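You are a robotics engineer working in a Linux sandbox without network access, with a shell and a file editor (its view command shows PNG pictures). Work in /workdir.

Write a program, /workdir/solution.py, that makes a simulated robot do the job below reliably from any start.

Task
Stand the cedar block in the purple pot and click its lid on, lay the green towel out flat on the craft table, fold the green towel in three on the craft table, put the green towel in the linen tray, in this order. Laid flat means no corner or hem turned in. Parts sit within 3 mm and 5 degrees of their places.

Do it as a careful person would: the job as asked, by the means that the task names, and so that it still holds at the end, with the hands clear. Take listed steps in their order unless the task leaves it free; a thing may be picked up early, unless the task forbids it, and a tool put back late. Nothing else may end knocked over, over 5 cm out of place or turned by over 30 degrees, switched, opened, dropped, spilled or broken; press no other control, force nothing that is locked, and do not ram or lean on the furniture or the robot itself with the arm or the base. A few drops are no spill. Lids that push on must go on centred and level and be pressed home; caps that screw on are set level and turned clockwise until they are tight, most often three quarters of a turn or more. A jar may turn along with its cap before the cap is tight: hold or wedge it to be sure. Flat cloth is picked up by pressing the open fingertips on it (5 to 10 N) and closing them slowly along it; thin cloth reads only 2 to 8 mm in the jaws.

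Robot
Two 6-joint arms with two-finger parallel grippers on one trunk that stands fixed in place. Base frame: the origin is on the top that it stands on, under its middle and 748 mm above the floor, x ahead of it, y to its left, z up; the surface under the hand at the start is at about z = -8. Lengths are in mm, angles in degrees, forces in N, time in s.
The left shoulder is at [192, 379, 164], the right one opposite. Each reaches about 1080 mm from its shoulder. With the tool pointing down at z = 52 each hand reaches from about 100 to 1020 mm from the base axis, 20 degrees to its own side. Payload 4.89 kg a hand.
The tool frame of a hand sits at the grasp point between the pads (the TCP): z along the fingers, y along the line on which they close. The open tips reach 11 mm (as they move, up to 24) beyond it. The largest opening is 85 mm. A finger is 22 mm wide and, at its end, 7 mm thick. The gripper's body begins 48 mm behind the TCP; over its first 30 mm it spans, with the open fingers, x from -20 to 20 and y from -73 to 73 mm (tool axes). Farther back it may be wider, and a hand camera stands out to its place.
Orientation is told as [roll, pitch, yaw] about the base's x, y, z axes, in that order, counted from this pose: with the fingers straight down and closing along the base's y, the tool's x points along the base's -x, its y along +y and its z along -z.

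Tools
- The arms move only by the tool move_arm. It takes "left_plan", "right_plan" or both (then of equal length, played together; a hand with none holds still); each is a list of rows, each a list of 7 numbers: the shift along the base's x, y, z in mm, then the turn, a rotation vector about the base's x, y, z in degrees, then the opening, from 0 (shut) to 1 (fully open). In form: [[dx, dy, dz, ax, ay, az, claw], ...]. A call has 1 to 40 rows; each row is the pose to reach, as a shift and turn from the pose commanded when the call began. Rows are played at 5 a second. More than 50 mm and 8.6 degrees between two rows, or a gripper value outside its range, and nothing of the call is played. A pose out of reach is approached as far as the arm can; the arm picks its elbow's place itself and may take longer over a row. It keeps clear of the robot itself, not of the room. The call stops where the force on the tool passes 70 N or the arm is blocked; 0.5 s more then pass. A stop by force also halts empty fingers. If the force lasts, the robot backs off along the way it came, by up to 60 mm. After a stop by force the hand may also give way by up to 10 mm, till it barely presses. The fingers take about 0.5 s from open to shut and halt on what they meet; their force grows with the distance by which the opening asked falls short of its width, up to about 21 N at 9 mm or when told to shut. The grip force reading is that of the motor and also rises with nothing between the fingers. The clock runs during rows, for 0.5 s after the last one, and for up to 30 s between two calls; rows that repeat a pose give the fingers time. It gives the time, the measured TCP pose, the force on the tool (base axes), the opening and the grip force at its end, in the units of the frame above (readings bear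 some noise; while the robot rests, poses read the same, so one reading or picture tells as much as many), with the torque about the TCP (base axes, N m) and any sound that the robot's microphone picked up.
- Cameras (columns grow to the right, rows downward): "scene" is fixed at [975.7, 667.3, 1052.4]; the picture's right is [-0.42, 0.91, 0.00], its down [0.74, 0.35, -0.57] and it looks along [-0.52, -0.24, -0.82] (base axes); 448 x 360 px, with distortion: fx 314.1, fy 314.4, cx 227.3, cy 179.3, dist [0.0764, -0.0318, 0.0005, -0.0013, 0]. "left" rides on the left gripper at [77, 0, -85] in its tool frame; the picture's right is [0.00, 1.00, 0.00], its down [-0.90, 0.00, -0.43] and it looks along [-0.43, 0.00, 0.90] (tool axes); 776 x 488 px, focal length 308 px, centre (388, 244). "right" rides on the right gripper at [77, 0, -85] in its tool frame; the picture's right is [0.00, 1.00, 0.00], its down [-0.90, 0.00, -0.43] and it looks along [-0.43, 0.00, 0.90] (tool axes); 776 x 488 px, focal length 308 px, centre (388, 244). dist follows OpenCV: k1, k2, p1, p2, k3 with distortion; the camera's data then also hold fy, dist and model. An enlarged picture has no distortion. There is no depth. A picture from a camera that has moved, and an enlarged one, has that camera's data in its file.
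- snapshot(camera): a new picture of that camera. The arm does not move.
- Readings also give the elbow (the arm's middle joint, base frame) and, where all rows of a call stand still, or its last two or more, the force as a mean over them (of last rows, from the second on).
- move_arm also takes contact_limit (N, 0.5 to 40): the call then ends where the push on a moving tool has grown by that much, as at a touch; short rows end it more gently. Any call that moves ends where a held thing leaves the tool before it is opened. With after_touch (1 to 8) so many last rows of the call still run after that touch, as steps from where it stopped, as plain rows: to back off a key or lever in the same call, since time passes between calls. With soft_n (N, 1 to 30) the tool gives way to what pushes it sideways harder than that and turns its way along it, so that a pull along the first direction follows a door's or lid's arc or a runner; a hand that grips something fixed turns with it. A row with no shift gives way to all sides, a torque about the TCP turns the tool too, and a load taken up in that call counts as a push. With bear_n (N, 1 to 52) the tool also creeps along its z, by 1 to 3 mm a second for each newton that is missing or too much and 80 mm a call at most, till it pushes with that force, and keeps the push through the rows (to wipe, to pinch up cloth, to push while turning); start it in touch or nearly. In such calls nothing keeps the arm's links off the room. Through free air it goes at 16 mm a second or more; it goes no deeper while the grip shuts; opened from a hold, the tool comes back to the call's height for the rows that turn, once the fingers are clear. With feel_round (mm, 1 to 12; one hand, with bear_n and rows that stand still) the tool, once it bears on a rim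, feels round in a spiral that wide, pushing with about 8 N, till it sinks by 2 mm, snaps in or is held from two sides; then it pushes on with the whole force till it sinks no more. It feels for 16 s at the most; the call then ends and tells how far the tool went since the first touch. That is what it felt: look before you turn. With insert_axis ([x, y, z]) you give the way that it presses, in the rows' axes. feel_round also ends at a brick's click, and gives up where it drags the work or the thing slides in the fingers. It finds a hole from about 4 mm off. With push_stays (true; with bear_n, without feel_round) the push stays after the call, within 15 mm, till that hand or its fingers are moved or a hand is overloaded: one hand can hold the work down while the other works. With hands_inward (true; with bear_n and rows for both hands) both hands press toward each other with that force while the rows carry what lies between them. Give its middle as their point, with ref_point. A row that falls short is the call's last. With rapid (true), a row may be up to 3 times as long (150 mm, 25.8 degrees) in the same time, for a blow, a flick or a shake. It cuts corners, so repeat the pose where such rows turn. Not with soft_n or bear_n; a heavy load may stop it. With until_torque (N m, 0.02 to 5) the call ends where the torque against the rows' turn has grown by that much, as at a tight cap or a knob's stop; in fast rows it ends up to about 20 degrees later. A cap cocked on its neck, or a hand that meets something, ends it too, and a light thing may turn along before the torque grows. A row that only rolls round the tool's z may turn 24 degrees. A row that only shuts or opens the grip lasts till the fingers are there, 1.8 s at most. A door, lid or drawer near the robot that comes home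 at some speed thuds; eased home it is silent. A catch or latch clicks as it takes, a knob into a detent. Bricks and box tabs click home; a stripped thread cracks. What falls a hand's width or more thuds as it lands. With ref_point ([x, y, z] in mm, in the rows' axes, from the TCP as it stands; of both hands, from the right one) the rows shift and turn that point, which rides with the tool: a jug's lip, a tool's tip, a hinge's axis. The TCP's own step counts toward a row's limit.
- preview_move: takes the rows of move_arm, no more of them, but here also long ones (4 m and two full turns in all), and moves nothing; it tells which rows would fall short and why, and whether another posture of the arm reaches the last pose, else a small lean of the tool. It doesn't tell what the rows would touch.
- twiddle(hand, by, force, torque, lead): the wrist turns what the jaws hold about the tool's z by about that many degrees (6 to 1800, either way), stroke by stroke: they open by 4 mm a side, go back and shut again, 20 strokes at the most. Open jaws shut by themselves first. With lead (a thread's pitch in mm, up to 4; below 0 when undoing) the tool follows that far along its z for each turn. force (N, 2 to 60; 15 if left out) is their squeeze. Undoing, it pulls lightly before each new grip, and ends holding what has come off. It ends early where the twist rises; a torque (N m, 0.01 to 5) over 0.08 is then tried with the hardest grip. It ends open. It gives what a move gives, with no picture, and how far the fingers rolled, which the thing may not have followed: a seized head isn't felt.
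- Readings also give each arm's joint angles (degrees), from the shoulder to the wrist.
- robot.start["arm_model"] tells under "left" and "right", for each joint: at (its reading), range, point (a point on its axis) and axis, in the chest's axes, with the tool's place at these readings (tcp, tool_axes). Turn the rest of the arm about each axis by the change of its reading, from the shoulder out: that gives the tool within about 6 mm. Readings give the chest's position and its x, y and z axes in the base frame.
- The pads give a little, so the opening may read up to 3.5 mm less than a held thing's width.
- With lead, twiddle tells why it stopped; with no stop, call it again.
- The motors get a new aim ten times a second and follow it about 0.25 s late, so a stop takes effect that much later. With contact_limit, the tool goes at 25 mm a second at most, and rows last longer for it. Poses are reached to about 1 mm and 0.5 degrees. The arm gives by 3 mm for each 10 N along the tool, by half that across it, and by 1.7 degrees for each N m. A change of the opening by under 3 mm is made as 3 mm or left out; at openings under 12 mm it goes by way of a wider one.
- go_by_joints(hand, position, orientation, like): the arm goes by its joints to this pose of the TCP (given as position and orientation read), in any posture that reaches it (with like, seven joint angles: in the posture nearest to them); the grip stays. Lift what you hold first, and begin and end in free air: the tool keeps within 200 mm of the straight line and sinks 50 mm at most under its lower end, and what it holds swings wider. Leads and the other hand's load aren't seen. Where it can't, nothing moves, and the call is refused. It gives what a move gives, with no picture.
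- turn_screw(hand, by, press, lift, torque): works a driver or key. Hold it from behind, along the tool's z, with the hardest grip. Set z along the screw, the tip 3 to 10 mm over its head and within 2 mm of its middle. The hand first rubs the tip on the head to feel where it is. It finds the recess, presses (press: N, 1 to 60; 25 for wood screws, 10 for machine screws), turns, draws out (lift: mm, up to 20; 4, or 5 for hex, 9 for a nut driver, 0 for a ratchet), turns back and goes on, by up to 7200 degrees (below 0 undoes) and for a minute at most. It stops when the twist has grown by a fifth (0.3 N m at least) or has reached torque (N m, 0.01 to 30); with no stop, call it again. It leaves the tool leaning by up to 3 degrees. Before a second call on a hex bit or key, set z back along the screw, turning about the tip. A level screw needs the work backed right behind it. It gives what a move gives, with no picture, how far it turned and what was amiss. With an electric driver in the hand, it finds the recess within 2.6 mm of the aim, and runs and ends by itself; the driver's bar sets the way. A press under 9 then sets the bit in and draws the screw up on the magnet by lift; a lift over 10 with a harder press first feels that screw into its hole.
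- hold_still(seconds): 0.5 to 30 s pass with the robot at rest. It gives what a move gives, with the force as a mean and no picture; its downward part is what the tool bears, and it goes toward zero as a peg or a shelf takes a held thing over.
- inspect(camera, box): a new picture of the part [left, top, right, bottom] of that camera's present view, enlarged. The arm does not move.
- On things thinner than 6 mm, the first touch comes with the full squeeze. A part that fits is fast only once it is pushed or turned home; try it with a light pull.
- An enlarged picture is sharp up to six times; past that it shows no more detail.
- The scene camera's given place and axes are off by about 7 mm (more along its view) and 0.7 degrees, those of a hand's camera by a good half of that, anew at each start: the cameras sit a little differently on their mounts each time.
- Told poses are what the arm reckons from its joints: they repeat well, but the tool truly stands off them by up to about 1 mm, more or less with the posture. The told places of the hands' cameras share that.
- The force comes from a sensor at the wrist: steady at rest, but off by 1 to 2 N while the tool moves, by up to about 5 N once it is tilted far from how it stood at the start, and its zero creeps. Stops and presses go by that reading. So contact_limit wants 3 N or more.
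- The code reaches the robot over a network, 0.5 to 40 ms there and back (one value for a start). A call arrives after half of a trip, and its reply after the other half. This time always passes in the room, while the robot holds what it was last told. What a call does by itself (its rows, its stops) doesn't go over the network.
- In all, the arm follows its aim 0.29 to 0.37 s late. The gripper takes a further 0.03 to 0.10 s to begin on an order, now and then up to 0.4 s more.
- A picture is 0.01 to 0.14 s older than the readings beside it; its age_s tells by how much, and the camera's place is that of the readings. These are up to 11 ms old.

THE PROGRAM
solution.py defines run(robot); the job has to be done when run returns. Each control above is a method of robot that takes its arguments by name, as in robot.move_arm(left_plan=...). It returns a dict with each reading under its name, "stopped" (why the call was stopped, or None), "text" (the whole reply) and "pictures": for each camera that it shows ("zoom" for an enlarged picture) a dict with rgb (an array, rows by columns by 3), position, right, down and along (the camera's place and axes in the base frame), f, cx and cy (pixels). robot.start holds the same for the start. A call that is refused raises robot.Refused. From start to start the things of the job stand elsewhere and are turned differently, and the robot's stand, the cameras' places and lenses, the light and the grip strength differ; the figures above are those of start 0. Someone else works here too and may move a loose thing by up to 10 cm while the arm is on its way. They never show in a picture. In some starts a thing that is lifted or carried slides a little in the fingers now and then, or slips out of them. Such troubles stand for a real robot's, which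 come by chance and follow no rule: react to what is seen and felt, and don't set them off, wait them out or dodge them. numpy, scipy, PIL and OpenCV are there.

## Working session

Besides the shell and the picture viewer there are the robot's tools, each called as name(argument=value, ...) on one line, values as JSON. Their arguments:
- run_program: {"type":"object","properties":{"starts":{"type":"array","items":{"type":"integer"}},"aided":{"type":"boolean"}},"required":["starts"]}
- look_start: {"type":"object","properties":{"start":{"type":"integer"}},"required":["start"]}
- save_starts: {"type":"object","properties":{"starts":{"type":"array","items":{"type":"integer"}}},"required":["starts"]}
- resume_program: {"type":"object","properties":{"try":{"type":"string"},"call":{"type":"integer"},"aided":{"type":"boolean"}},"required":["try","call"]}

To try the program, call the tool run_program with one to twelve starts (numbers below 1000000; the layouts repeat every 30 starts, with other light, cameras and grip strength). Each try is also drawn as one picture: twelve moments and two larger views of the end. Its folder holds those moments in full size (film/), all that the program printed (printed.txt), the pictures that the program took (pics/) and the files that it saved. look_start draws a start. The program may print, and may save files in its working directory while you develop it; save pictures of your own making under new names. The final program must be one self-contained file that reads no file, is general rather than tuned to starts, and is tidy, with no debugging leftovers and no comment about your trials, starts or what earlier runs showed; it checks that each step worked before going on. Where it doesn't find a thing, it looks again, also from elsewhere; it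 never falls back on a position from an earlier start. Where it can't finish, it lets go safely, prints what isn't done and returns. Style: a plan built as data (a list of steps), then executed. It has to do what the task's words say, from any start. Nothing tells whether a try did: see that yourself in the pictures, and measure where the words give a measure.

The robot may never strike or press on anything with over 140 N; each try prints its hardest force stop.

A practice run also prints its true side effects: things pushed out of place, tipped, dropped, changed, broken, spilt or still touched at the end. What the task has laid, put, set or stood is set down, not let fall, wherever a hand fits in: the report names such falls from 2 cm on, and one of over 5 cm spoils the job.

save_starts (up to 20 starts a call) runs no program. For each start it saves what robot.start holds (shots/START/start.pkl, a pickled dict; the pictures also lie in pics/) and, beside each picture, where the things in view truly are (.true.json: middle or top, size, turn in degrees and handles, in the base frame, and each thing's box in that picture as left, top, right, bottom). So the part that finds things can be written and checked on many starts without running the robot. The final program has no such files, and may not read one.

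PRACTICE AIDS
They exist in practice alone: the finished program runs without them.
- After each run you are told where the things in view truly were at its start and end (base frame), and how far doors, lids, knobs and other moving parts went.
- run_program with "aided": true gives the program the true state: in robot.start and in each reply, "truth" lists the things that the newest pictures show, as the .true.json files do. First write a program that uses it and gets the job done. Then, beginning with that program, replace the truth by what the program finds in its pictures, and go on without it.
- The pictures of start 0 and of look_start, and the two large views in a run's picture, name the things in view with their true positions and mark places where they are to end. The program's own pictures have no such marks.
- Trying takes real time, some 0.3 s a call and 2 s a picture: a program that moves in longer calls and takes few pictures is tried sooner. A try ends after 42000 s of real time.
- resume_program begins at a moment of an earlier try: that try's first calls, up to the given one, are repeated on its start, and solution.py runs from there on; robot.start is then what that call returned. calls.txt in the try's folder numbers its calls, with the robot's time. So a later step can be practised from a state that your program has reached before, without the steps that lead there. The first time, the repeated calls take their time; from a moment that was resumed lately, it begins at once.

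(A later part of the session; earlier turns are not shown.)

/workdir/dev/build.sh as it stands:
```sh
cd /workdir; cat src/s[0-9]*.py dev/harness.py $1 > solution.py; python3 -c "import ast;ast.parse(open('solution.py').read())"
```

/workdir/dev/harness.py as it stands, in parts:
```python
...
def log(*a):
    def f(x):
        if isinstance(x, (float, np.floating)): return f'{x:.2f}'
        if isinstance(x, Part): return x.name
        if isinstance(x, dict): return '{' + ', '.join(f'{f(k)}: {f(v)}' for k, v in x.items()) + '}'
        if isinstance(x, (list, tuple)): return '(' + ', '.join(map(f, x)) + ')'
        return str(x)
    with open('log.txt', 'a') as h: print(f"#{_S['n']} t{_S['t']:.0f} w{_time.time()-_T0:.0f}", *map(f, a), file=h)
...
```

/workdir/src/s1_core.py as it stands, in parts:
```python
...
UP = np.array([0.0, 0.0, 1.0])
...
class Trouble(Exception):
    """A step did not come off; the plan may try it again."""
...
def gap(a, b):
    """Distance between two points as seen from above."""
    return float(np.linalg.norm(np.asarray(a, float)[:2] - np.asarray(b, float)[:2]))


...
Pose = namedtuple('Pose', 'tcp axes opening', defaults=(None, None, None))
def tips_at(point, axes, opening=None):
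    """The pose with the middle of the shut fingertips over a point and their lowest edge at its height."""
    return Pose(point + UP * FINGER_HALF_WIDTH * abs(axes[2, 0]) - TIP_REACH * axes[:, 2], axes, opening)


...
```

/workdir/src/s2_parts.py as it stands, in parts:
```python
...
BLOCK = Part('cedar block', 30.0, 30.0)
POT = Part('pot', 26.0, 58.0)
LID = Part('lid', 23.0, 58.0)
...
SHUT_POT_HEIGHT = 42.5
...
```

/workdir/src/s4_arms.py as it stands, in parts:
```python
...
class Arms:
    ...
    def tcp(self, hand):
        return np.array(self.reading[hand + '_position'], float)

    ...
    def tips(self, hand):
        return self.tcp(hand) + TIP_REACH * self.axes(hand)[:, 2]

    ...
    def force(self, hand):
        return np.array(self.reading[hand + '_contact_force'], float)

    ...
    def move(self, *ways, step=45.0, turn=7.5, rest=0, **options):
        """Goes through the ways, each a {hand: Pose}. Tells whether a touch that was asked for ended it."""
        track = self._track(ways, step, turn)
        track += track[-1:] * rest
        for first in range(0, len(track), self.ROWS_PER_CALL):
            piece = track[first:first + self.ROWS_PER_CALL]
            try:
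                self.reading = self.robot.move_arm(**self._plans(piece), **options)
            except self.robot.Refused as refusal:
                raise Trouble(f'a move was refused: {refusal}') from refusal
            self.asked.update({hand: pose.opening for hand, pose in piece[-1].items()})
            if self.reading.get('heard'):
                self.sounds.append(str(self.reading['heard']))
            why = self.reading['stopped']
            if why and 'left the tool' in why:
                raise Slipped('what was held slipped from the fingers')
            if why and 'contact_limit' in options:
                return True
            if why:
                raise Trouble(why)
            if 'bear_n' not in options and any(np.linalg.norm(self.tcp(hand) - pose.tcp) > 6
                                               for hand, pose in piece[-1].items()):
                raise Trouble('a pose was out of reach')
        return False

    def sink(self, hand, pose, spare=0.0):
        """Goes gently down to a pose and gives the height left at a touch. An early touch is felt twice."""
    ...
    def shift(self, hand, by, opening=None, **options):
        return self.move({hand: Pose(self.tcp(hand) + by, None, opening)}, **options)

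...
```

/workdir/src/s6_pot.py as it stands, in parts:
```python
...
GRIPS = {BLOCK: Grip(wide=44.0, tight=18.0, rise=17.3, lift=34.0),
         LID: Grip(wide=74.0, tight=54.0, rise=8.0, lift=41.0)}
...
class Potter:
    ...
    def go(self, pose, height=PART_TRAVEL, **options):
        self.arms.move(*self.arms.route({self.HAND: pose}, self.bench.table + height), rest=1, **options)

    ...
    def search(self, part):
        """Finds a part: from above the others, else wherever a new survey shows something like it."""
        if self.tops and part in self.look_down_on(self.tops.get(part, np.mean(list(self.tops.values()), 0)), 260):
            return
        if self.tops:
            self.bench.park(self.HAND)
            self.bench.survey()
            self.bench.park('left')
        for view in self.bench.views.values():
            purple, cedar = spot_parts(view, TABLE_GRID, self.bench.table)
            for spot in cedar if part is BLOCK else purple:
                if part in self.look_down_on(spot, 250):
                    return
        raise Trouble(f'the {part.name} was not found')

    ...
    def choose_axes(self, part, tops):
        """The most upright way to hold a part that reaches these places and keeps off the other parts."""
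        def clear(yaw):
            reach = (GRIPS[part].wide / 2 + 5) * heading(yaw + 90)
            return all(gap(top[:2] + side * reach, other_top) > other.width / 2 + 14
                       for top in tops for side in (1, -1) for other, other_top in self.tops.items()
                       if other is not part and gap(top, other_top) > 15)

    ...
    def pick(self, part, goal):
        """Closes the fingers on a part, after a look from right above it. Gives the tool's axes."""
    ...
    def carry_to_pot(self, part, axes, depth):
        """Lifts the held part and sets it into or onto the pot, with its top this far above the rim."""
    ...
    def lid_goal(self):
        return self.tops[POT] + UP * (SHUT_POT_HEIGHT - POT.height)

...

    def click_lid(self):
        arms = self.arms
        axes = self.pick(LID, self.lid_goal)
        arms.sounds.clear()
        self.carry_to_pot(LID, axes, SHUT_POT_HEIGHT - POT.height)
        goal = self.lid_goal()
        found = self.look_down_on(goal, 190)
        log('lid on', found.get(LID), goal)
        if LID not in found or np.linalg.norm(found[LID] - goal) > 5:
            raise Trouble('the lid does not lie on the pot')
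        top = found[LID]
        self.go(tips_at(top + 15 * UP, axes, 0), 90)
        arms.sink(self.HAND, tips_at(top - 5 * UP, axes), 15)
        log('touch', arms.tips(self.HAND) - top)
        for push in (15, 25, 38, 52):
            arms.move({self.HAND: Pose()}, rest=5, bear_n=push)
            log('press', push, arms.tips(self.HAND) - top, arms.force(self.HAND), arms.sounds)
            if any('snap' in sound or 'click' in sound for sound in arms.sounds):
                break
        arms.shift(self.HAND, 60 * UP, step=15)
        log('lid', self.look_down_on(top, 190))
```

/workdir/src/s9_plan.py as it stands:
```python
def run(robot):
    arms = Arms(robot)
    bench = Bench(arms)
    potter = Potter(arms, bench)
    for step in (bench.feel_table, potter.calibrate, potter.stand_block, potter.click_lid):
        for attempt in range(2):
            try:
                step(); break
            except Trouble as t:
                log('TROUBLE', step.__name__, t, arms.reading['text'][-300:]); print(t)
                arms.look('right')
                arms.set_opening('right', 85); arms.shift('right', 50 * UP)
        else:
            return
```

```bash
cd /workdir && cat runs/015_*/log.txt | cut -c1-250
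```

```text
#27 t33 w29 calib 5 [-1.8 -0.3 -3.   0.  -0.1  0.1] [260.8 332.1  23.6] 0.10 0.72 table -5.70
#52 t42 w38 axes cedar block -85 16
#73 t45 w42 axes cedar block -85 16
#78 t52 w47       moved cedar block [290. 510.  15.] [292. 510.  15.] 0
#78 t52 w47 grip cedar block [290.5 509.6  30.3] 29.70 40.40
#79 t53 w48    STOP stopped in row 3 (right hand): the held thing left the tool; the commanded pose is now the measured one
#79 t53 w48 TROUBLE stand_block what was held slipped from the fingers ght_elbow: [214.0, -56.0, 321.8]
right joints allow a turn about the tool's z of: [20.0, -320.0]
chest position: [-0.1, -0.2, 163.9]
chest axes: [[1.0, 0.0, 0.0], [0.0, 1.0, 0.0], [0.0, 0.0, 1.0]]
stopped in row 3 (right hand): the held thing left the tool; the commanded pose is now the measured one
#113 t63 w60 axes cedar block -85 16
#118 t71 w65 grip cedar block [293.2 508.7  30.3] 29.70 41.30
#119 t72 w67       moved cedar block [292. 510.  15.] [293. 509.  49.] 0
#120 t74 w69       moved cedar block [293. 509.  49.] [293. 357.  50.] 0
#121 t74 w69 held cedar block [293.2 356.5  64.6] ([293.  357.3], 14.50, 0.57) pot [287.2 412.8  26.3] [287.5 412.9  26.3]
#122 t76 w71       moved cedar block [293. 357.  50.] [286. 413.  49.] 0
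#123 t80 w74       moved cedar block [286. 413.  49.] [288. 414.  19.] 0
#123 t80 w74 lowered -0.10 [0.2 0.2 0.6]
#128 t84 w78 block off [0.2 0.5 8. ]
#129 t84 w78 axes lid -85 0
#134 t92 w84 grip lid [260.6 331.9  23.3] 56.40 10.00
#135 t93 w86       moved vented lid [261. 332.  12.] [260. 332.  52.] 0
#136 t94 w87       moved vented lid [260. 332.  52.] [293. 343.  53.] 0
#137 t94 w88 held lid [293.3 342.7  64. ] ([292.8 342.6], 15.32) pot [287.  413.1  26.3] [287.1 413.3  26.3]
#138 t96 w90       moved vented lid [293. 343.  53.] [286. 414.  53.] 0
#139 t99 w93       moved vented lid [286. 414.  53.] [287. 414.  32.] 0
#139 t99 w93 lowered 0.50 [0.4 0.2 1.3]
#144 t104 w97 lid on [286.9 413.6  42.8] [287.  413.1  42.8]
#146 t108 w101 touch [-0.2  0.4  0.7]
#147 t110 w103 press 15 [0.2 1.3 0. ] [-0.2  0.3 15.1] ()
#148 t112 w106       moved moth guard pot [288. 413.  13.] [288. 415.  13.] 0
#148 t112 w106       moved vented lid [287. 414.  32.] [288. 415.  30.] 0
#148 t112 w106    HEARD snap
#148 t112 w106 press 25 [ 0.3  1.7 -1.3] [-0.9 -1.6 23.7] (snap)
#149 t113 w107       moved vented lid [288. 415.  30.] [287. 414.  31.] 0
#149 t113 w107 TROUBLE click_lid a pose was out of reach ht_opening: 0.0
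right_grip_force: 32.7
right_joint angles: [65.9, 58.6, 0.0, 35.9, 94.6, 90.2, 150.8]
right_elbow: [201.8, -85.9, 384.9]
right joints allow a turn about the tool's z of: [20.0, -320.0]
chest position: [-0.1, -0.2, 163.9]
chest axes: [[1.0, 0.0, 0.0], [0.0, 1.0, 0.0], [0.0, 0.0, 1.0]]
#153 t116 w110 axes lid -85 0
#158 t123 w115 grip lid [287.2 414.3  42.8] 58.00 19.60
#159 t124 w117       moved moth guard pot [288. 415.  13.] [287. 415.  34.] 0
#159 t124 w117       moved cedar block [288. 414.  19.] [287. 415.  40.] 0
#159 t124 w117       moved vented lid [287. 414.  31.] [287. 415.  52.] 0
#160 t125 w119       moved moth guard pot [287. 415.  34.] [293. 342.  34.] 0
#160 t125 w119       moved cedar block [287. 415.  40.] [293. 342.  40.] 0
#160 t125 w119       moved vented lid [287. 415.  52.] [293. 342.  52.] 0
#161 t125 w119 TROUBLE click_lid the pot is not where it stood opening: 58.0
right_grip_force: 20.1
right_joint angles: [63.3, 48.2, 0.0, 61.6, 109.9, 90.0, 148.6]
right_elbow: [196.0, -134.0, 446.9]
right joints allow a turn about the tool's z of: [20.0, -320.0]
chest position: [-0.1, -0.2, 163.9]
chest axes: [[1.0, 0.0, 0.0], [0.0, 1.0, 0.0], [0.0, 0.0, 1.0]]
#163 t127 w121       moved moth guard pot [293. 342.  34.] [291. 343.  16.] 6
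#163 t127 w121       moved cedar block [293. 342.  40.] [282. 346.  21.] 6
#163 t127 w121       moved vented lid [293. 342.  52.] [289. 344.  34.] 6
#164 t128 w122 END {cedar block: ([-9.  3.  5.], 6), vented lid: ([-2.  1. 18.], 6)}
#164 t128 w122    T ((288, 101, -3), (323, 28, -3), (442, 1, 15), (495, 283, 7)) 0.34 73.00
#29 t34 w29 calib 6 [ 2.3  0.6 -5.1 -0.   0.3  0.2] [272.1 232.9  23.1] 0.18 2.34 table -5.80
#33 t39 w33 block off [ 4.5 60.   4. ]
#34 t39 w33 axes cedar block -85 0
#39 t49 w41 grip cedar block [289.6 397.3  30.2] 29.60 28.20
#40 t50 w42       moved cedar block [288. 397.  15.] [289. 398.  49.] 0
#41 t52 w44       moved cedar block [289. 398.  49.] [289. 280.  49.] 0
#42 t52 w45 held cedar block [289.9 279.4  63.8] ([290.4 280. ], 14.66, 0.66) pot [285.3 336.1  26.2] [285.1 336.5  26.2]
#43 t54 w46       moved cedar block [289. 280.  49.] [284. 336.  49.] 1
#44 t57 w49       moved cedar block [284. 336.  49.] [284. 337.  19.] 0
#44 t57 w49 lowered -0.10 [-0.3  0.1 -0.3]
#49 t62 w54 block off [0.5 0.2 8. ]
#50 t62 w54 axes lid -85 0
#55 t70 w60 grip lid [272.5 232.7  23.2] 56.40 7.50
#56 t71 w62       moved vented lid [272. 233.  11.] [272. 233.  51.] 0
#57 t73 w63       moved vented lid [272. 233.  51.] [290. 266.  53.] 1
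#58 t73 w64 held lid [291.2 265.3  64.4] ([291.5 265.3], 15.16) pot [285.  335.8  26.2] [285.1 336.1  26.2]
#59 t74 w66       moved vented lid [290. 266.  53.] [284. 337.  52.] 0
#60 t77 w69       moved vented lid [284. 337.  52.] [284. 336.  32.] 0
#60 t77 w69 lowered 0.50 [0.3 0.4 0.6]
#65 t82 w73 lid on [285.3 336.   42.7] [285.  335.8  42.7]
#67 t86 w76 touch [0.1 0.8 0.6]
#68 t88 w79       moved vented lid [284. 336.  32.] [284. 337.  30.] 0
#68 t88 w79    HEARD snap
#68 t88 w79 press 15 [ 0.   0.9 -1.2] [-1.3 -0.3 13.8] (snap)
#69 t90 w80 TROUBLE click_lid a pose was out of reach t_opening: 0.0
right_grip_force: 23.3
right_joint angles: [63.6, 44.9, 0.0, 60.6, 105.5, 89.9, 148.9]
right_elbow: [187.0, -147.9, 465.0]
right joints allow a turn about the tool's z of: [20.0, -320.0]
chest position: [0.0, -0.1, 164.0]
chest axes: [[1.0, 0.0, 0.0], [0.0, 1.0, 0.0], [0.0, 0.0, 1.0]]
#73 t93 w83 axes lid -85 0
#78 t100 w89 grip lid [285.4 336.   42.7] 57.60 13.00
#79 t101 w90       moved moth guard pot [284. 336.  13.] [285. 336.  34.] 0
#79 t101 w90       moved cedar block [284. 337.  19.] [284. 337.  40.] 0
#79 t101 w90       moved vented lid [284. 337.  30.] [285. 336.  52.] 0
#80 t103 w93       moved moth guard pot [285. 336.  34.] [291. 265.  35.] 0
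#80 t103 w93       moved cedar block [284. 337.  40.] [291. 265.  41.] 0
#80 t103 w93       moved vented lid [285. 336.  52.] [291. 265.  52.] 0
#81 t103 w93 TROUBLE click_lid the pot is not where it stood _opening: 57.6
right_grip_force: 13.7
right_joint angles: [60.6, 38.4, 0.0, 79.5, 117.9, 89.9, 145.5]
right_elbow: [183.0, -186.8, 497.0]
right joints allow a turn about the tool's z of: [30.0, -320.0]
chest position: [0.0, -0.1, 164.0]
chest axes: [[1.0, 0.0, 0.0], [0.0, 1.0, 0.0], [0.0, 0.0, 1.0]]
#83 t104 w95       moved moth guard pot [291. 265.  35.] [288. 265.  15.] 5
#83 t104 w95       moved cedar block [291. 265.  41.] [288. 266.  21.] 5
#83 t104 w95       moved vented lid [291. 265.  52.] [287. 265.  33.] 5
#84 t105 w95 END {cedar block: ([0. 1. 6.], 5), vented lid: ([-1.  0. 18.], 5)}
#84 t105 w95    T ((336, 14, -3), (358, -66, -3), (463, -110, 24), (581, 145, 11)) 0.32 68.00
```

```bash
cd /workdir && python3 - <<'E'
s=open('src/s4_arms.py').read()
s=s.replace("""            if 'bear_n' not in options and any(np.linalg.norm(self.tcp(hand) - pose.tcp) > 6
                                               for hand, pose in piece[-1].items()):
""","""            short = max(np.linalg.norm(self.tcp(hand) - pose.tcp) for hand, pose in piece[-1].items())
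            if 'out of reach' in self.reading['text'] and short > 5:
""")
open('src/s4_arms.py','w').write(s)
s=open('src/s6_pot.py').read()
a=s.index("    def click_lid")
s=s[:a]+'''    def press_lid(self):
        """Presses on the middle of the lid with shut fingertips, harder and harder, until it clicks."""
        arms, top = self.arms, self.tops[LID]
        axes = self.choose_axes(LID, [top])
        self.go(tips_at(top + 15 * UP, axes, 0), 90)
        if arms.sink(self.HAND, tips_at(top - 6 * UP, axes), 15) > 1:
            for push in (15, 25, 38, 52):
                arms.move({self.HAND: Pose()}, rest=5, bear_n=push)
                log('press', push, arms.tips(self.HAND) - top, arms.force(self.HAND), arms.sounds)
                if self.clicked():
                    break
        arms.shift(self.HAND, 60 * UP, step=15)

    def clicked(self):
        return any('snap' in sound or 'click' in sound for sound in self.arms.sounds)

    def click_lid(self):
        for _ in range(5):
            self.search(LID)
            lid = self.tops[LID]
            on_pot = lid[2] > self.bench.table + SHUT_POT_HEIGHT - 3
            log('lid', lid, self.lid_goal())
            if on_pot and self.clicked():
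                return
            if on_pot and (gap(lid, self.tops[POT]) < 3 or gap(lid, self.tops[POT]) > 25):
                self.press_lid()
                continue
            axes = self.pick(LID, self.lid_goal)
            self.arms.sounds.clear()
            self.carry_to_pot(LID, axes, SHUT_POT_HEIGHT - POT.height)
            self.tops[LID] = self.lid_goal()
        raise Trouble('the lid has not clicked on')


'''
s=s.replace("np.mean(list(self.tops.values()), 0)), 260)","np.mean(list(self.tops.values()), 0)), 230)")
open('src/s6_pot.py','w').write(s)
E
cat > dev/x.py <<'E'
_run2 = run
def run(robot):
    k = int(abs(robot.start['pictures']['scene']['position'][0])*10) % 3
    d = [8.0, 10.0, 14.0][k]
    if abs(robot.start['truth'][0]['centre'][1]-413) < 1: d = 14.0
    GRIPS[BLOCK] = GRIPS[BLOCK]._replace(rise=24-d); log('depth', d)
    _run2(robot)
E
sed -i "s/, arms.reading\['text'\]\[-300:\]//" src/s9_plan.py; sh dev/build.sh dev/x.py
```

```text
(no output)
```

run_program(starts=[130,137,151,152,153,154,155,156,157,158,159,161], aided=true)

```text
start 130: the program ran to its end; ended at 132 s after 139 calls; force stops 0; side effects: none; picture: runs/016_start130/film.png
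truly, at the start (base frame, mm): moth guard pot middle [288.0, 413.0, 13.0], turned -108.0 degrees; cedar block middle [290.0, 510.0, 15.0], turned -132.0 degrees; vented lid middle [261.0, 332.0, 12.0], turned -108.0 degrees; green towel middle [356.0, 133.0, 17.0], its own corners [[288.0, 101.0, -3.0], [323.0, 28.0, -3.0], [442.0, 1.0, 15.0], [495.0, 283.0, 7.0]], 34% lying open; craft table top [351.0, 90.0, -6.0], turned -91.0 degrees; linen top [339.0, -274.0, 0.0], turned -95.0 degrees; linen tray middle [339.0, -274.0, 12.0], turned -95.0 degrees
truly, at the end (base frame, mm): moth guard pot middle [258.0, 383.0, 26.0], turned -101.0 degrees; vented lid middle [261.0, 332.0, 12.0], turned -108.0 degrees; green towel middle [356.0, 133.0, 17.0], its own corners [[288.0, 101.0, -3.0], [323.0, 28.0, -3.0], [442.0, 1.0, 15.0], [495.0, 283.0, 7.0]], 34% lying open; craft table top [351.0, 90.0, -6.0], turned -91.0 degrees; linen top [339.0, -274.0, 0.0], turned -95.0 degrees; little grey board middle [288.0, 413.0, 0.0], turned -108.0 degrees; small yellow t-shirt middle [647.0, 524.0, 26.0], its own corners (two of the hem, then the upper outer ends) [[568.0, 521.0, -4.0], [641.0, 527.0, -4.0], [695.0, 424.0, -5.0], [594.0, 602.0, -5.0]], the middle of its top edge [731.0, 499.0, -1.0], 21% lying open
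the cedar block was not found
the pot was not found

start 137: the program ran to its end; ended at 126 s after 133 calls; force stops 0; side effects: none; picture: runs/016_start137/film.png
truly, at the start (base frame, mm): moth guard pot middle [277.0, 421.0, 13.0], turned -100.0 degrees; cedar block middle [291.0, 500.0, 15.0], turned -100.0 degrees; vented lid middle [249.0, 338.0, 12.0], turned 37.0 degrees; green towel middle [353.0, 148.0, 18.0], its own corners [[281.0, 125.0, -3.0], [306.0, 47.0, -3.0], [335.0, 64.0, 28.0], [515.0, 271.0, 14.0]], 28% lying open; craft table top [337.0, 100.0, -6.0], turned -93.0 degrees; linen top [346.0, -267.0, 0.0], turned -85.0 degrees; linen tray middle [346.0, -267.0, 12.0], turned -85.0 degrees; beige project tray middle [551.0, 89.0, -133.0], turned -93.0 degrees
truly, at the end (base frame, mm): moth guard pot middle [233.0, 393.0, 18.0], turned -107.0 degrees; cedar block middle [242.0, 394.0, 22.0], turned 151.0 degrees; vented lid middle [248.0, 337.0, 12.0], turned 40.0 degrees; green towel middle [353.0, 148.0, 18.0], its own corners [[281.0, 125.0, -3.0], [306.0, 47.0, -3.0], [335.0, 64.0, 28.0], [515.0, 271.0, 14.0]], 28% lying open; craft table top [337.0, 100.0, -6.0], turned -93.0 degrees; linen top [346.0, -267.0, 0.0], turned -85.0 degrees; little grey board middle [277.0, 421.0, 0.0], turned -100.0 degrees
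the pot was not found
the pot was not found

start 151: the program ran to its end; ended at 112 s after 92 calls; force stops 0; side effects: none; picture: runs/016_start151/film.png
truly, at the start (base frame, mm): moth guard pot middle [267.0, 193.0, 18.0], turned -84.0 degrees; cedar block middle [280.0, 297.0, 20.0], turned 67.0 degrees; vented lid middle [275.0, 108.0, 17.0], turned -84.0 degrees; green towel middle [366.0, -86.0, 25.0], its own corners [[299.0, -121.0, 2.0], [334.0, -194.0, 2.0], [333.0, -149.0, 73.0], [502.0, 46.0, 29.0]], 22% lying open; linen top [356.0, -490.0, 5.0], turned -102.0 degrees; small yellow t-shirt middle [630.0, 291.0, 31.0], its own corners (two of the hem, then the upper outer ends) [[551.0, 289.0, 0.0], [623.0, 295.0, 0.0], [676.0, 191.0, 0.0], [578.0, 370.0, 0.0]], the middle of its top edge [713.0, 266.0, 4.0], 21% lying open; linen tray middle [356.0, -490.0, 17.0], turned -102.0 degrees; little grey board middle [267.0, 193.0, 5.0], turned -84.0 degrees; bead organiser red lid middle [834.0, 303.0, 45.0], turned to -0.0 degrees (shut 0.0, open 110.0); white sock roll middle [677.0, 195.0, -107.0], turned 155.0 degrees; pink sock roll middle [674.0, 110.0, -107.0], turned 108.0 degrees
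truly, at the end (base frame, mm): moth guard pot middle [264.0, 193.0, 18.0], turned -84.0 degrees; cedar block middle [264.0, 193.0, 24.0], turned 68.0 degrees; vented lid middle [264.0, 193.0, 36.0], turned -84.0 degrees; green towel middle [366.0, -86.0, 25.0], its own corners [[299.0, -121.0, 2.0], [334.0, -194.0, 2.0], [333.0, -149.0, 73.0], [502.0, 46.0, 29.0]], 22% lying open; linen top [356.0, -490.0, 5.0], turned -102.0 degrees; little grey board middle [267.0, 193.0, 5.0], turned -84.0 degrees; small yellow t-shirt middle [630.0, 291.0, 31.0], its own corners (two of the hem, then the upper outer ends) [[551.0, 289.0, 0.0], [623.0, 295.0, 0.0], [676.0, 191.0, 0.0], [578.0, 370.0, 0.0]], the middle of its top edge [713.0, 266.0, 4.0], 21% lying open
truly, parts that move: bead organiser red lid turns from 0 (shut) to 110 (open) degrees: -0 at the start, -0 to -0 on the way, -0 at the end

start 152: the program ran to its end; ended at 117 s after 144 calls; force stops 0; side effects: none; picture: runs/016_start152/film.png
truly, at the start (base frame, mm): moth guard pot middle [220.0, 321.0, 18.0], turned 80.0 degrees; cedar block middle [222.0, 390.0, 20.0], turned -99.0 degrees; vented lid middle [196.0, 228.0, 17.0], turned -99.0 degrees; green towel middle [225.0, 34.0, 22.0], its own corners [[156.0, 5.0, 2.0], [194.0, -70.0, 2.0], [210.0, -65.0, 21.0], [327.0, 194.0, 35.0]], 26% lying open; craft table top [255.0, -8.0, -1.0], turned -91.0 degrees; linen top [397.0, -344.0, 5.0], turned -95.0 degrees; linen tray middle [397.0, -344.0, 17.0], turned -95.0 degrees
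truly, at the end (base frame, mm): moth guard pot middle [210.0, 330.0, 18.0], turned 49.0 degrees; cedar block middle [210.0, 331.0, 24.0], turned -108.0 degrees; vented lid middle [210.0, 330.0, 36.0], turned -99.0 degrees; green towel middle [225.0, 34.0, 22.0], its own corners [[156.0, 5.0, 2.0], [194.0, -70.0, 2.0], [210.0, -65.0, 21.0], [327.0, 194.0, 35.0]], 26% lying open; craft table top [255.0, -8.0, -1.0], turned -91.0 degrees; linen top [397.0, -344.0, 5.0], turned -95.0 degrees; little grey board middle [209.0, 312.0, 5.0], turned -99.0 degrees; small yellow t-shirt middle [555.0, 424.0, 31.0], its own corners (two of the hem, then the upper outer ends) [[476.0, 421.0, 0.0], [548.0, 428.0, 0.0], [601.0, 324.0, 0.0], [502.0, 502.0, 0.0]], the middle of its top edge [638.0, 399.0, 4.0], 21% lying open

start 153: the program ran to its end; ended at 112 s after 93 calls; force stops 0; side effects: none; picture: runs/016_start153/film.png
truly, at the start (base frame, mm): moth guard pot middle [267.0, 307.0, 16.0], turned -88.0 degrees; cedar block middle [237.0, 392.0, 18.0], turned -21.0 degrees; vented lid middle [270.0, 222.0, 14.0], turned -88.0 degrees; green towel middle [369.0, 46.0, 19.0], its own corners [[309.0, 3.0, 0.0], [364.0, -64.0, 0.0], [389.0, -29.0, 22.0], [481.0, 213.0, 12.0]], 30% lying open; linen top [469.0, -348.0, 3.0], turned -86.0 degrees; small yellow t-shirt middle [582.0, 450.0, 28.0], its own corners (two of the hem, then the upper outer ends) [[503.0, 441.0, -2.0], [575.0, 453.0, -2.0], [636.0, 353.0, -2.0], [523.0, 524.0, -2.0]], the middle of its top edge [666.0, 431.0, 2.0], 21% lying open; bead organiser red lid middle [783.0, 478.0, 42.0], turned to -0.0 degrees (shut 0.0, open 110.0); linen tray middle [469.0, -348.0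, 14.0], turned -86.0 degrees; bead organiser orange lid middle [823.0, 480.0, 42.0], turned to -0.0 degrees (shut 0.0, open 110.0); white sock roll middle [636.0, 358.0, -109.0], turned 160.0 degrees; little grey board middle [267.0, 307.0, 2.0], turned -88.0 degrees; pink sock roll middle [640.0, 273.0, -109.0], turned 113.0 degrees; bead organiser yellow lid middle [863.0, 482.0, 42.0], turned to -0.0 degrees (shut 0.0, open 110.0); blue sock roll middle [644.0, 188.0, -109.0], turned 66.0 degrees; bead organiser middle [882.0, 485.0, 29.0], turned 3.0 degrees; bead organiser green lid middle [902.0, 484.0, 42.0], turned to -0.0 degrees (shut 0.0, open 110.0)
truly, at the end (base frame, mm): moth guard pot middle [267.0, 309.0, 16.0], turned -87.0 degrees; cedar block middle [267.0, 307.0, 22.0], turned -21.0 degrees; vented lid middle [267.0, 309.0, 33.0], turned -88.0 degrees; green towel middle [369.0, 46.0, 19.0], its own corners [[309.0, 3.0, 0.0], [364.0, -64.0, 0.0], [389.0, -29.0, 22.0], [481.0, 213.0, 12.0]], 30% lying open; craft table top [315.0, -3.0, -3.0], turned -87.0 degrees; linen top [469.0, -348.0, 3.0], turned -86.0 degrees; little grey board middle [267.0, 307.0, 2.0], turned -88.0 degrees; small yellow t-shirt middle [582.0, 450.0, 28.0], its own corners (two of the hem, then the upper outer ends) [[503.0, 441.0, -2.0], [575.0, 453.0, -2.0], [636.0, 353.0, -2.0], [523.0, 524.0, -2.0]], the middle of its top edge [666.0, 431.0, 2.0], 21% lying open; pink sock roll middle [640.0, 273.0, -109.0], turned 113.0 degrees; sock organiser middle [530.0, 7.0, -114.0], turned -87.0 degrees; white sock roll middle [636.0, 358.0, -109.0], turned 160.0 degrees; blue sock roll middle [644.0, 188.0, -109.0], turned 66.0 degrees; beige project tray middle [530.0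, 7.0, -130.0], turned -87.0 degrees
truly, parts that move: bead organiser red lid turns from 0 (shut) to 110 (open) degrees: -0 at the start, -0 to -0 on the way, -0 at the end; bead organiser orange lid turns from 0 (shut) to 110 (open) degrees: -0 at the start, -0 to -0 on the way, -0 at the end; bead organiser yellow lid turns from 0 (shut) to 110 (open) degrees: -0 at the start, -0 to -0 on the way, -0 at the end; bead organiser green lid turns from 0 (shut) to 110 (open) degrees: -0 at the start, -0 to -0 on the way, -0 at the end

start 154: the program ran to its end; ended at 103 s after 83 calls; force stops 0; side effects: none; picture: runs/016_start154/film.png
truly, at the start (base frame, mm): moth guard pot middle [292.0, 305.0, 10.0], turned -88.0 degrees; cedar block middle [278.0, 396.0, 12.0], turned 145.0 degrees; vented lid middle [295.0, 220.0, 8.0], turned -88.0 degrees; green towel middle [324.0, 55.0, 14.0], its own corners [[259.0, 22.0, -6.0], [302.0, -50.0, -6.0], [333.0, -32.0, 10.0], [453.0, 215.0, 5.0]], 30% lying open; craft table top [337.0, -12.0, -9.0], turned -91.0 degrees; linen top [364.0, -371.0, -3.0], turned -73.0 degrees; small yellow t-shirt middle [631.0, 423.0, 22.0], its own corners (two of the hem, then the upper outer ends) [[552.0, 420.0, -8.0], [625.0, 427.0, -8.0], [679.0, 324.0, -8.0], [578.0, 501.0, -8.0]], the middle of its top edge [715.0, 399.0, -4.0], 21% lying open; bead organiser red lid middle [835.0, 439.0, 36.0], turned to -0.0 degrees (shut 0.0, open 110.0); bead organiser orange lid middle [874.0, 438.0, 36.0], turned to -0.0 degrees (shut 0.0, open 110.0); bead organiser yellow lid middle [914.0, 438.0, 36.0], turned to -0.0 degrees (shut 0.0, open 110.0); bead organiser middle [934.0, 439.0, 23.0],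 turned -1.0 degrees; bead organiser green lid middle [954.0, 437.0, 36.0], turned to -0.0 degrees (shut 0.0, open 110.0)
truly, at the end (base frame, mm): moth guard pot middle [293.0, 307.0, 10.0], turned -88.0 degrees; cedar block middle [290.0, 307.0, 16.0], turned 143.0 degrees; vented lid middle [295.0, 221.0, 8.0], turned -88.0 degrees; green towel middle [324.0, 55.0, 14.0], its own corners [[259.0, 22.0, -6.0], [302.0, -50.0, -6.0], [333.0, -32.0, 10.0], [453.0, 215.0, 5.0]], 30% lying open; craft table top [337.0, -12.0, -9.0], turned -91.0 degrees; linen top [364.0, -371.0, -3.0], turned -73.0 degrees; little grey board middle [292.0, 305.0, -4.0], turned -88.0 degrees; small yellow t-shirt middle [631.0, 423.0, 22.0], its own corners (two of the hem, then the upper outer ends) [[552.0, 420.0, -8.0], [625.0, 427.0, -8.0], [679.0, 324.0, -8.0], [578.0, 501.0, -8.0]], the middle of its top edge [715.0, 399.0, -4.0], 21% lying open
truly, parts that move: bead organiser red lid turns from 0 (shut) to 110 (open) degrees: -0 at the start, -0 to -0 on the way, -0 at the end; bead organiser orange lid turns from 0 (shut) to 110 (open) degrees: -0 at the start, -0 to -0 on the way, -0 at the end; bead organiser yellow lid turns from 0 (shut) to 110 (open) degrees: -0 at the start, -0 to -0 on the way, -0 at the end; bead organiser green lid turns from 0 (shut) to 110 (open) degrees: -0 at the start, -0 to -0 on the way, -0 at the end
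the fingers met something beside the cedar block
the fingers met something beside the cedar block

start 155: the program ran to its end; ended at 119 s after 93 calls; force stops 0; side effects: none; picture: runs/016_start155/film.png
truly, at the start (base frame, mm): moth guard pot middle [288.0, 255.0, 10.0], turned -67.0 degrees; cedar block middle [257.0, 329.0, 12.0], turned -67.0 degrees; vented lid middle [308.0, 179.0, 9.0], turned 29.0 degrees; green towel middle [319.0, -38.0, 14.0], its own corners [[251.0, -70.0, -6.0], [289.0, -143.0, -6.0], [410.0, -160.0, 7.0], [443.0, 124.0, 7.0]], 33% lying open; craft table top [348.0, -76.0, -9.0], turned -91.0 degrees; linen top [402.0, -418.0, -3.0], turned -91.0 degrees; small yellow t-shirt middle [640.0, 360.0, 23.0], its own corners (two of the hem, then the upper outer ends) [[561.0, 357.0, -8.0], [633.0, 364.0, -8.0], [688.0, 261.0, -8.0], [586.0, 438.0, -8.0]], the middle of its top edge [723.0, 337.0, -4.0], 21% lying open; bead organiser red lid middle [843.0, 377.0, 37.0], turned to -0.0 degrees (shut 0.0, open 110.0); bead organiser orange lid middle [883.0, 377.0, 37.0], turned to -0.0 degrees (shut 0.0, open 110.0); linen tray middle [402.0, -418.0, 9.0], turned -91.0 degrees; bead organiser yellow lid middle [923.0, 376.0, 37.0], turned to -0.0 degrees (shut 0.0, open 110.0); long divider middle [560.0, -369.0, -124.0], turned -1.0 degrees; white sock roll middle [689.0, 265.0, -115.0], turned 156.0 degrees; bead organiser middle [942.0, 378.0, 23.0], turned -1.0 degrees; bead organiser green lid middle [962.0, 376.0, 37.0], turned to -0.0 degrees (shut 0.0, open 110.0); long divider middle [559.0, -411.0, -124.0], turned -1.0 degrees
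truly, at the end (base frame, mm): moth guard pot middle [288.0, 257.0, 10.0], turned -67.0 degrees; cedar block middle [289.0, 256.0, 16.0], turned -63.0 degrees; vented lid middle [288.0, 257.0, 28.0], turned 30.0 degrees; green towel middle [319.0, -38.0, 14.0], its own corners [[251.0, -70.0, -6.0], [289.0, -143.0, -6.0], [410.0, -160.0, 7.0], [443.0, 124.0, 7.0]], 33% lying open; craft table top [348.0, -76.0, -9.0], turned -91.0 degrees; linen top [402.0, -418.0, -3.0], turned -91.0 degrees; little grey board middle [288.0, 255.0, -3.0], turned -67.0 degrees; small yellow t-shirt middle [640.0, 360.0, 23.0], its own corners (two of the hem, then the upper outer ends) [[561.0, 357.0, -8.0], [633.0, 364.0, -8.0], [688.0, 261.0, -8.0], [586.0, 438.0, -8.0]], the middle of its top edge [723.0, 337.0, -4.0], 21% lying open; pink sock roll middle [688.0, 180.0, -115.0], turned 109.0 degrees
truly, parts that move: bead organiser red lid turns from 0 (shut) to 110 (open) degrees: -0 at the start, -0 to -0 on the way, -0 at the end; bead organiser orange lid turns from 0 (shut) to 110 (open) degrees: -0 at the start, -0 to -0 on the way, -0 at the end; bead organiser yellow lid turns from 0 (shut) to 110 (open) degrees: -0 at the start, -0 to -0 on the way, -0 at the end; bead organiser green lid turns from 0 (shut) to 110 (open) degrees: -0 at the start, -0 to -0 on the way, -0 at the end

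start 156: the program ran to its end; ended at 105 s after 98 calls; force stops 0; side effects: none; picture: runs/016_start156/film.png
truly, at the start (base frame, mm): moth guard pot middle [238.0, 321.0, 16.0], turned -79.0 degrees; cedar block middle [194.0, 405.0, 18.0], turned 12.0 degrees; vented lid middle [254.0, 238.0, 14.0], turned -79.0 degrees; green towel middle [351.0, 89.0, 19.0], its own corners [[285.0, 50.0, 0.0], [331.0, -19.0, 0.0], [451.0, -25.0, 24.0], [466.0, 258.0, 12.0]], 34% lying open; linen top [422.0, -323.0, 3.0], turned -80.0 degrees; linen tray middle [422.0, -323.0, 14.0], turned -80.0 degrees; sock organiser middle [535.0, 29.0, -114.0], turned -86.0 degrees; beige project tray middle [535.0, 29.0, -130.0], turned -86.0 degrees
truly, at the end (base frame, mm): moth guard pot middle [238.0, 320.0, 16.0], turned -79.0 degrees; cedar block middle [238.0, 320.0, 22.0], turned 12.0 degrees; vented lid middle [238.0, 320.0, 33.0], turned -79.0 degrees; green towel middle [351.0, 89.0, 19.0], its own corners [[285.0, 50.0, 0.0], [331.0, -19.0, 0.0], [451.0, -25.0, 24.0], [466.0, 258.0, 12.0]], 34% lying open; linen top [422.0, -323.0, 3.0], turned -80.0 degrees; little grey board middle [238.0, 321.0, 2.0], turned -79.0 degrees; small yellow t-shirt middle [579.0, 472.0, 28.0], its own corners (two of the hem, then the upper outer ends) [[500.0, 462.0, -2.0], [572.0, 475.0, -2.0], [635.0, 377.0, -2.0], [519.0, 545.0, -2.0]], the middle of its top edge [664.0, 455.0, 2.0], 21% lying open; sock organiser middle [535.0, 29.0, -114.0], turned -86.0 degrees

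start 157: the program ran to its end; ended at 103 s after 86 calls; force stops 0; side effects: none; picture: runs/016_start157/film.png
truly, at the start (base frame, mm): moth guard pot middle [284.0, 289.0, 16.0], turned -96.0 degrees; cedar block middle [293.0, 368.0, 18.0], turned -96.0 degrees; vented lid middle [275.0, 204.0, 14.0], turned -96.0 degrees; green towel middle [401.0, 43.0, 22.0], its own corners [[333.0, 5.0, 0.0], [376.0, -70.0, 0.0], [363.0, -36.0, 55.0], [488.0, 208.0, 15.0]], 24% lying open; small yellow t-shirt middle [662.0, 368.0, 29.0], its own corners (two of the hem, then the upper outer ends) [[583.0, 374.0, -2.0], [656.0, 373.0, -2.0], [699.0, 264.0, -2.0], [617.0, 451.0, -2.0]], the middle of its top edge [743.0, 336.0, 2.0], 21% lying open; little grey board middle [284.0, 289.0, 2.0], turned -96.0 degrees; linen tray middle [322.0, -397.0, 14.0], turned -95.0 degrees; bead organiser red lid middle [866.0, 362.0, 43.0], turned to -0.0 degrees (shut 0.0, open 110.0)
truly, at the end (base frame, mm): moth guard pot middle [284.0, 289.0, 16.0], turned -96.0 degrees; cedar block middle [286.0, 286.0, 22.0], turned -95.0 degrees; vented lid middle [275.0, 204.0, 14.0], turned -96.0 degrees; green towel middle [401.0, 43.0, 22.0], its own corners [[333.0, 5.0, 0.0], [376.0, -70.0, 0.0], [363.0, -36.0, 55.0], [488.0, 208.0, 15.0]], 24% lying open; craft table top [323.0, -33.0, -3.0], turned -97.0 degrees; linen top [322.0, -397.0, 3.0], turned -95.0 degrees; little grey board middle [284.0, 289.0, 2.0], turned -96.0 degrees; small yellow t-shirt middle [662.0, 368.0, 29.0], its own corners (two of the hem, then the upper outer ends) [[583.0, 374.0, -2.0], [656.0, 373.0, -2.0], [699.0, 264.0, -2.0], [617.0, 451.0, -2.0]], the middle of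 its top edge [743.0, 336.0, 2.0], 21% lying open
truly, parts that move: bead organiser red lid turns from 0 (shut) to 110 (open) degrees: -0 at the start, -0 to -0 on the way, -0 at the end; bead organiser orange lid turns from 0 (shut) to 110 (open) degrees: -0 at the start, -0 to -0 on the way, -0 at the end; bead organiser yellow lid turns from 0 (shut) to 110 (open) degrees: -0 at the start, -0 to -0 on the way, -0 at the end
the fingers met something beside the cedar block
the fingers met something beside the cedar block

start 158: the program crashed; ended at 67 s after 60 calls; force stops 0; side effects: none; picture: runs/016_start158/film.png
truly, at the start (base frame, mm): moth guard pot middle [301.0, 300.0, 13.0], turned 160.0 degrees; cedar block middle [331.0, 378.0, 15.0], turned -101.0 degrees; vented lid middle [300.0, 216.0, 12.0], turned -101.0 degrees; green towel middle [379.0, 53.0, 16.0], its own corners [[302.0, 38.0, -3.0], [323.0, -43.0, -3.0], [424.0, -93.0, 23.0], [554.0, 159.0, 9.0]], 34% lying open; craft table top [330.0, -20.0, -6.0], turned -96.0 degrees; linen top [335.0, -395.0, 0.0], turned -86.0 degrees; small yellow t-shirt middle [664.0, 385.0, 26.0], its own corners (two of the hem, then the upper outer ends) [[585.0, 389.0, -5.0], [657.0, 389.0, -5.0], [702.0, 282.0, -5.0], [618.0, 467.0, -5.0]], the middle of its top edge [745.0, 353.0, -1.0], 21% lying open; bead organiser red lid middle [868.0, 382.0, 40.0], turned to -0.0 degrees (shut 0.0, open 110.0); bead organiser orange lid middle [907.0, 377.0, 40.0], turned to -0.0 degrees (shut 0.0, open 110.0); bead organiser yellow lid middle [947.0, 373.0, 40.0], turned to -0.0 degrees (shut 0.0, open 110.0); white sock roll middle [703.0, 286.0, -112.0], turned 151.0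 degrees; bead organiser middle [966.0, 373.0, 26.0], turned -6.0 degrees; bead organiser green lid middle [986.0, 369.0, 40.0], turned to -0.0 degrees (shut 0.0, open 110.0); pink sock roll middle [694.0, 201.0, -112.0], turned 104.0 degrees; linen tray middle [335.0, -395.0, 12.0], turned -86.0 degrees; bead organiser blue lid middle [1025.0, 364.0, 40.0], turned to -0.0 degrees (shut 0.0, open 110.0)
truly, at the end (base frame, mm): moth guard pot middle [301.0, 300.0, 13.0], turned 160.0 degrees; cedar block middle [331.0, 378.0, 15.0], turned -101.0 degrees; vented lid middle [300.0, 216.0, 12.0], turned -101.0 degrees; green towel middle [379.0, 53.0, 16.0], its own corners [[302.0, 38.0, -3.0], [323.0, -43.0, -3.0], [424.0, -93.0, 23.0], [554.0, 159.0, 9.0]], 34% lying open; craft table top [330.0, -20.0, -6.0], turned -96.0 degrees; blue sock roll middle [685.0, 117.0, -112.0], turned 57.0 degrees
truly, parts that move: bead organiser red lid turns from 0 (shut) to 110 (open) degrees: -0 at the start, -0 to -0 on the way, -0 at the end; bead organiser orange lid turns from 0 (shut) to 110 (open) degrees: -0 at the start, -0 to -0 on the way, -0 at the end; bead organiser yellow lid turns from 0 (shut) to 110 (open) degrees: -0 at the start, -0 to -0 on the way, -0 at the end; bead organiser green lid turns from 0 (shut) to 110 (open) degrees: -0 at the start, -0 to -0 on the way, -0 at the end; bead organiser blue lid turns from 0 (shut) to 110 (open) degrees: -0 at the start, -0 to -0 on the way, -0 at the end
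a pose was out of reach
Traceback (most recent call last):
  File "solution.py", line 741, in run
    step(); break
    ~~~~^^
  File "solution.py", line 696, in stand_block
    axes = self.pick(BLOCK, self.block_goal)
  File "solution.py", line 632, in pick
    self.search(part)
    ~~~~~~~~~~~^^^^^^
  File "solution.py", line 565, in search
    self.bench.park(self.HAND)
    ~~~~~~~~~~~~~~~^^^^^^^^^^^
  File "solution.py", line 500, in park
    self.arms.move(*self.arms.route({hand: Pose(np.array(PARKED[hand], float), tool_axes(0))}, SAFE_HEIGHT))
    ~~~~~~~~~~~~~~^^^^^^^^^^^^^^^^^^^^^^^^^^^^^^^^^^^^^^^^^^^^^^^^^^^^^^^^^^^^^^^^^^^^^^^^^^^^^^^^^^^^^^^^^^
  File "solution.py", line 449, in move
    raise Trouble('a pose was out of reach')
<run_path>.Trouble: a pose was out of reach

During handling of the above exception, another exception occurred:

Traceback (most recent call last):
  File "solution.py", line 799, in run
    _run2(robot)
    ~~~~~^^^^^^^
  File "solution.py", line 788, in run
    try: _run(_Spy(robot))
         ~~~~^^^^^^^^^^^^^
  File "solution.py", line 745, in run
    arms.set_opening('right', 85); arms.shift('right', 50 * UP)
                                   ~~~~~~~~~~^^^^^^^^^^^^^^^^^^
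  File "solution.py", line 469, in shift
    return self.move({hand: Pose(self.tcp(hand) + by, None, opening)}, **options)
           ~~~~~~~~~^^^^^^^^^^^^^^^^^^^^^^^^^^^^^^^^^^^^^^^^^^^^^^^^^^^^^^^^^^^^^
  File "solution.py", line 449, in move
    raise Trouble('a pose was out of reach')
<run_path>.Trouble: a pose was out of reach

start 159: the program ran to its end; ended at 169 s after 139 calls; force stops 0; side effects: none; picture: runs/016_start159/film.png
truly, at the start (base frame, mm): moth guard pot middle [277.0, 270.0, 15.0], turned -89.0 degrees; cedar block middle [276.0, 350.0, 17.0], turned -89.0 degrees; vented lid middle [279.0, 185.0, 14.0], turned -89.0 degrees; green towel middle [308.0, 27.0, 19.0], its own corners [[242.0, -3.0, -1.0], [273.0, -77.0, -1.0], [296.0, -77.0, 20.0], [393.0, 185.0, 29.0]], 26% lying open; craft table top [311.0, -65.0, -4.0], turned -95.0 degrees; linen top [362.0, -417.0, 2.0], turned -105.0 degrees; small yellow t-shirt middle [633.0, 350.0, 28.0], its own corners (two of the hem, then the upper outer ends) [[554.0, 352.0, -2.0], [627.0, 355.0, -2.0], [674.0, 248.0, -3.0], [585.0, 431.0, -3.0]], the middle of its top edge [715.0, 321.0, 1.0], 21% lying open; little grey board middle [277.0, 270.0, 2.0], turned -89.0 degrees; linen tray middle [362.0, -417.0, 14.0], turned -105.0 degrees; bead organiser red lid middle [837.0, 353.0, 42.0], turned to -0.0 degrees (shut 0.0, open 110.0)
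truly, at the end (base frame, mm): moth guard pot middle [277.0, 270.0, 15.0], turned -89.0 degrees; cedar block middle [277.0, 269.0, 21.0], turned -93.0 degrees; vented lid middle [277.0, 270.0, 33.0], turned -89.0 degrees; green towel middle [308.0, 27.0, 19.0], its own corners [[242.0, -3.0, -1.0], [273.0, -77.0, -1.0], [296.0, -77.0, 20.0], [393.0, 185.0, 29.0]], 26% lying open; craft table top [311.0, -65.0, -4.0], turned -95.0 degrees; linen top [362.0, -417.0, 2.0], turned -105.0 degrees; little grey board middle [277.0, 270.0, 2.0], turned -89.0 degrees; small yellow t-shirt middle [633.0, 350.0, 28.0], its own corners (two of the hem, then the upper outer ends) [[554.0, 352.0, -2.0], [627.0, 355.0, -2.0], [674.0, 248.0, -3.0], [585.0, 431.0, -3.0]], the middle of its top edge [715.0, 321.0, 1.0], 21% lying open; pink sock roll middle [669.0, 168.0, -110.0], turned 105.0 degrees; white sock roll middle [675.0, 252.0, -110.0], turned 152.0 degrees
truly, parts that move: bead organiser red lid turns from 0 (shut) to 110 (open) degrees: -0 at the start, -0 to -0 on the way, -0 at the end; bead organiser orange lid turns from 0 (shut) to 110 (open) degrees: -0 at the start, -0 to -0 on the way, -0 at the end; bead organiser yellow lid turns from 0 (shut) to 110 (open) degrees: -0 at the start, -0 to -0 on the way, -0 at the end; knitting stand sock yarn drawer slides from 0 (shut) to 299 (open) mm: 0 at the start, 0 to 0 on the way, 0 at the end; bead organiser green lid turns from 0 (shut) to 110 (open) degrees: -0 at the start, -0 to -0 on the way, -0 at the end
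the cedar block was not found

start 161: the program ran to its end; ended at 100 s after 83 calls; force stops 0; side effects: none; picture: runs/016_start161/film.png
truly, at the start (base frame, mm): moth guard pot middle [294.0, 259.0, 9.0], turned -87.0 degrees; cedar block middle [310.0, 351.0, 11.0], turned -97.0 degrees; vented lid middle [298.0, 175.0, 8.0], turned -87.0 degrees; green towel middle [388.0, -15.0, 13.0], its own corners [[320.0, -47.0, -7.0], [353.0, -120.0, -7.0], [375.0, -117.0, 16.0], [482.0, 138.0, 26.0]], 26% lying open; linen top [376.0, -410.0, -4.0], turned -98.0 degrees; small yellow t-shirt middle [655.0, 361.0, 22.0], its own corners (two of the hem, then the upper outer ends) [[575.0, 362.0, -8.0], [648.0, 365.0, -8.0], [696.0, 259.0, -9.0], [606.0, 442.0, -9.0]], the middle of its top edge [736.0, 332.0, -5.0], 21% lying open; linen tray middle [376.0, -410.0, 8.0], turned -98.0 degrees; little grey board middle [294.0, 259.0, -4.0], turned -87.0 degrees
truly, at the end (base frame, mm): moth guard pot middle [293.0, 259.0, 9.0], turned -86.0 degrees; cedar block middle [294.0, 259.0, 15.0], turned -96.0 degrees; vented lid middle [293.0, 259.0, 27.0], turned -87.0 degrees; green towel middle [388.0, -15.0, 13.0], its own corners [[320.0, -47.0, -7.0], [353.0, -120.0, -7.0], [375.0, -117.0, 16.0], [482.0, 138.0, 26.0]], 26% lying open; linen top [376.0, -410.0, -4.0], turned -98.0 degrees; little grey board middle [294.0, 259.0, -4.0], turned -87.0 degrees; small yellow t-shirt middle [655.0, 361.0, 22.0], its own corners (two of the hem, then the upper outer ends) [[575.0, 362.0, -8.0], [648.0, 365.0, -8.0], [696.0, 259.0, -9.0], [606.0, 442.0, -9.0]], the middle of its top edge [736.0, 332.0, -5.0], 21% lying open
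```

```bash
cd /workdir && for d in runs/016_*; do echo $d; grep -E "depth|TROUBLE|STOP|REACH|axes|END|HEARD|block off \[ ?-?[0-9]\.[0-9 ] +-?[0-9]\." $d/log.txt | sed -E 's/^#[0-9]+ t[0-9]+ w[0-9]+ +//' | uniq | cut -c1-130 | tr '\n' ';'; echo; done
```

```text
runs/016_start130
depth 14.00;axes cedar block -85 16;TROUBLE stand_block the cedar block was not found;TROUBLE stand_block the pot was not found;END {cedar block: ([-271.  145.  -17.], 90), vented lid: ([  3. -51. -14.], 0)};
runs/016_start137
depth 10.00;axes cedar block -85 16;TROUBLE stand_block the pot was not found;END {cedar block: ([9. 1. 4.], 9), vented lid: ([ 16. -55.  -6.], 0)};
runs/016_start151
depth 8.00;axes cedar block -85 0;block off [0.7 3.3 8. ];axes cedar block -85 0;block off [-0.4 -0.3  8. ];axes lid -85 0;HEARD snap;END {cedar block: ([0. 0. 6.], 0), vented lid: ([ 1.  0. 17.], 0)};
runs/016_start152
depth 10.00;axes cedar block -45 0;block off [-0.9  5.6  8. ];axes cedar block -45 8;block off [-0.1  1.3  8. ];axes lid -45 24;axes lid -20 8;HEARD snap;END {cedar block: ([-1.  0.  6.], 0), vented lid: ([-1. -1. 18.], 0)};
runs/016_start153
depth 14.00;axes cedar block -85 0;block off [-0.1 -1.1  8. ];axes lid -85 0;HEARD snap;END {cedar block: ([ 0. -1.  6.], 0), vented lid: ([ 0.  0. 18.], 0)};
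runs/016_start154
depth 14.00;axes cedar block -85 0;block off [-3.7  0.6  8. ];axes cedar block -85 0;TROUBLE stand_block the fingers met something beside the cedar block;block off [-3.7  0.6  8. ];axes cedar block -85 0;TROUBLE stand_block the fingers met something beside the cedar block;END {cedar block: ([-4.  0.  6.], 0), vented lid: ([  1. -86.  -2.], 0)};
runs/016_start155
depth 8.00;axes cedar block -85 0;block off [-0.9  4.6  8. ];axes cedar block -85 0;block off [ 0.5 -0.5  8. ];axes lid -85 0;HEARD snap;END {cedar block: ([0. 0. 6.], 0), vented lid: ([-1.  0. 18.], 0)};
runs/016_start156
depth 10.00;axes cedar block -45 16;block off [ 0.2 -0.2  8. ];axes lid -85 0;HEARD snap;END {cedar block: ([0. 0. 6.], 1), vented lid: ([ 0.  0. 18.], 0)};
runs/016_start157
depth 14.00;axes cedar block -85 0;block off [ 2.8 -4.1  8. ];axes cedar block -85 0;TROUBLE stand_block the fingers met something beside the cedar block;block off [ 2.8 -4.1  8. ];axes cedar block -85 0;TROUBLE stand_block the fingers met something beside the cedar block;END {cedar block: ([ 2. -4.  6.], 0), vented lid: ([ -9. -85.  -2.], 0)};
runs/016_start158
depth 14.00;axes cedar block -85 0;REACH right hand out of reach, approached as far as the arm can: row 1 (row 1: joint 3 at its end (1 is at the shoulder); short by;TROUBLE stand_block a pose was out of reach;REACH right hand out of reach, approached as far as the arm can: row 1 (row 1: joint 3 at its end (1 is at the shoulder); short by;END {cedar block: ([30. 78.  2.], 0), vented lid: ([ -1. -84.  -1.], 0)};
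runs/016_start159
depth 10.00;TROUBLE stand_block the cedar block was not found;axes cedar block -85 0;block off [ 0.1 -0.9  8. ];axes lid -85 0;HEARD snap;END {cedar block: ([1. 0. 6.], 0), vented lid: ([ 0.  0. 18.], 0)};
runs/016_start161
depth 10.00;axes cedar block -85 0;block off [ 0.5 -0.6  8. ];axes lid -85 0;HEARD snap;END {cedar block: ([1. 1. 6.], 0), vented lid: ([ 0.  0. 18.], 0)};
```

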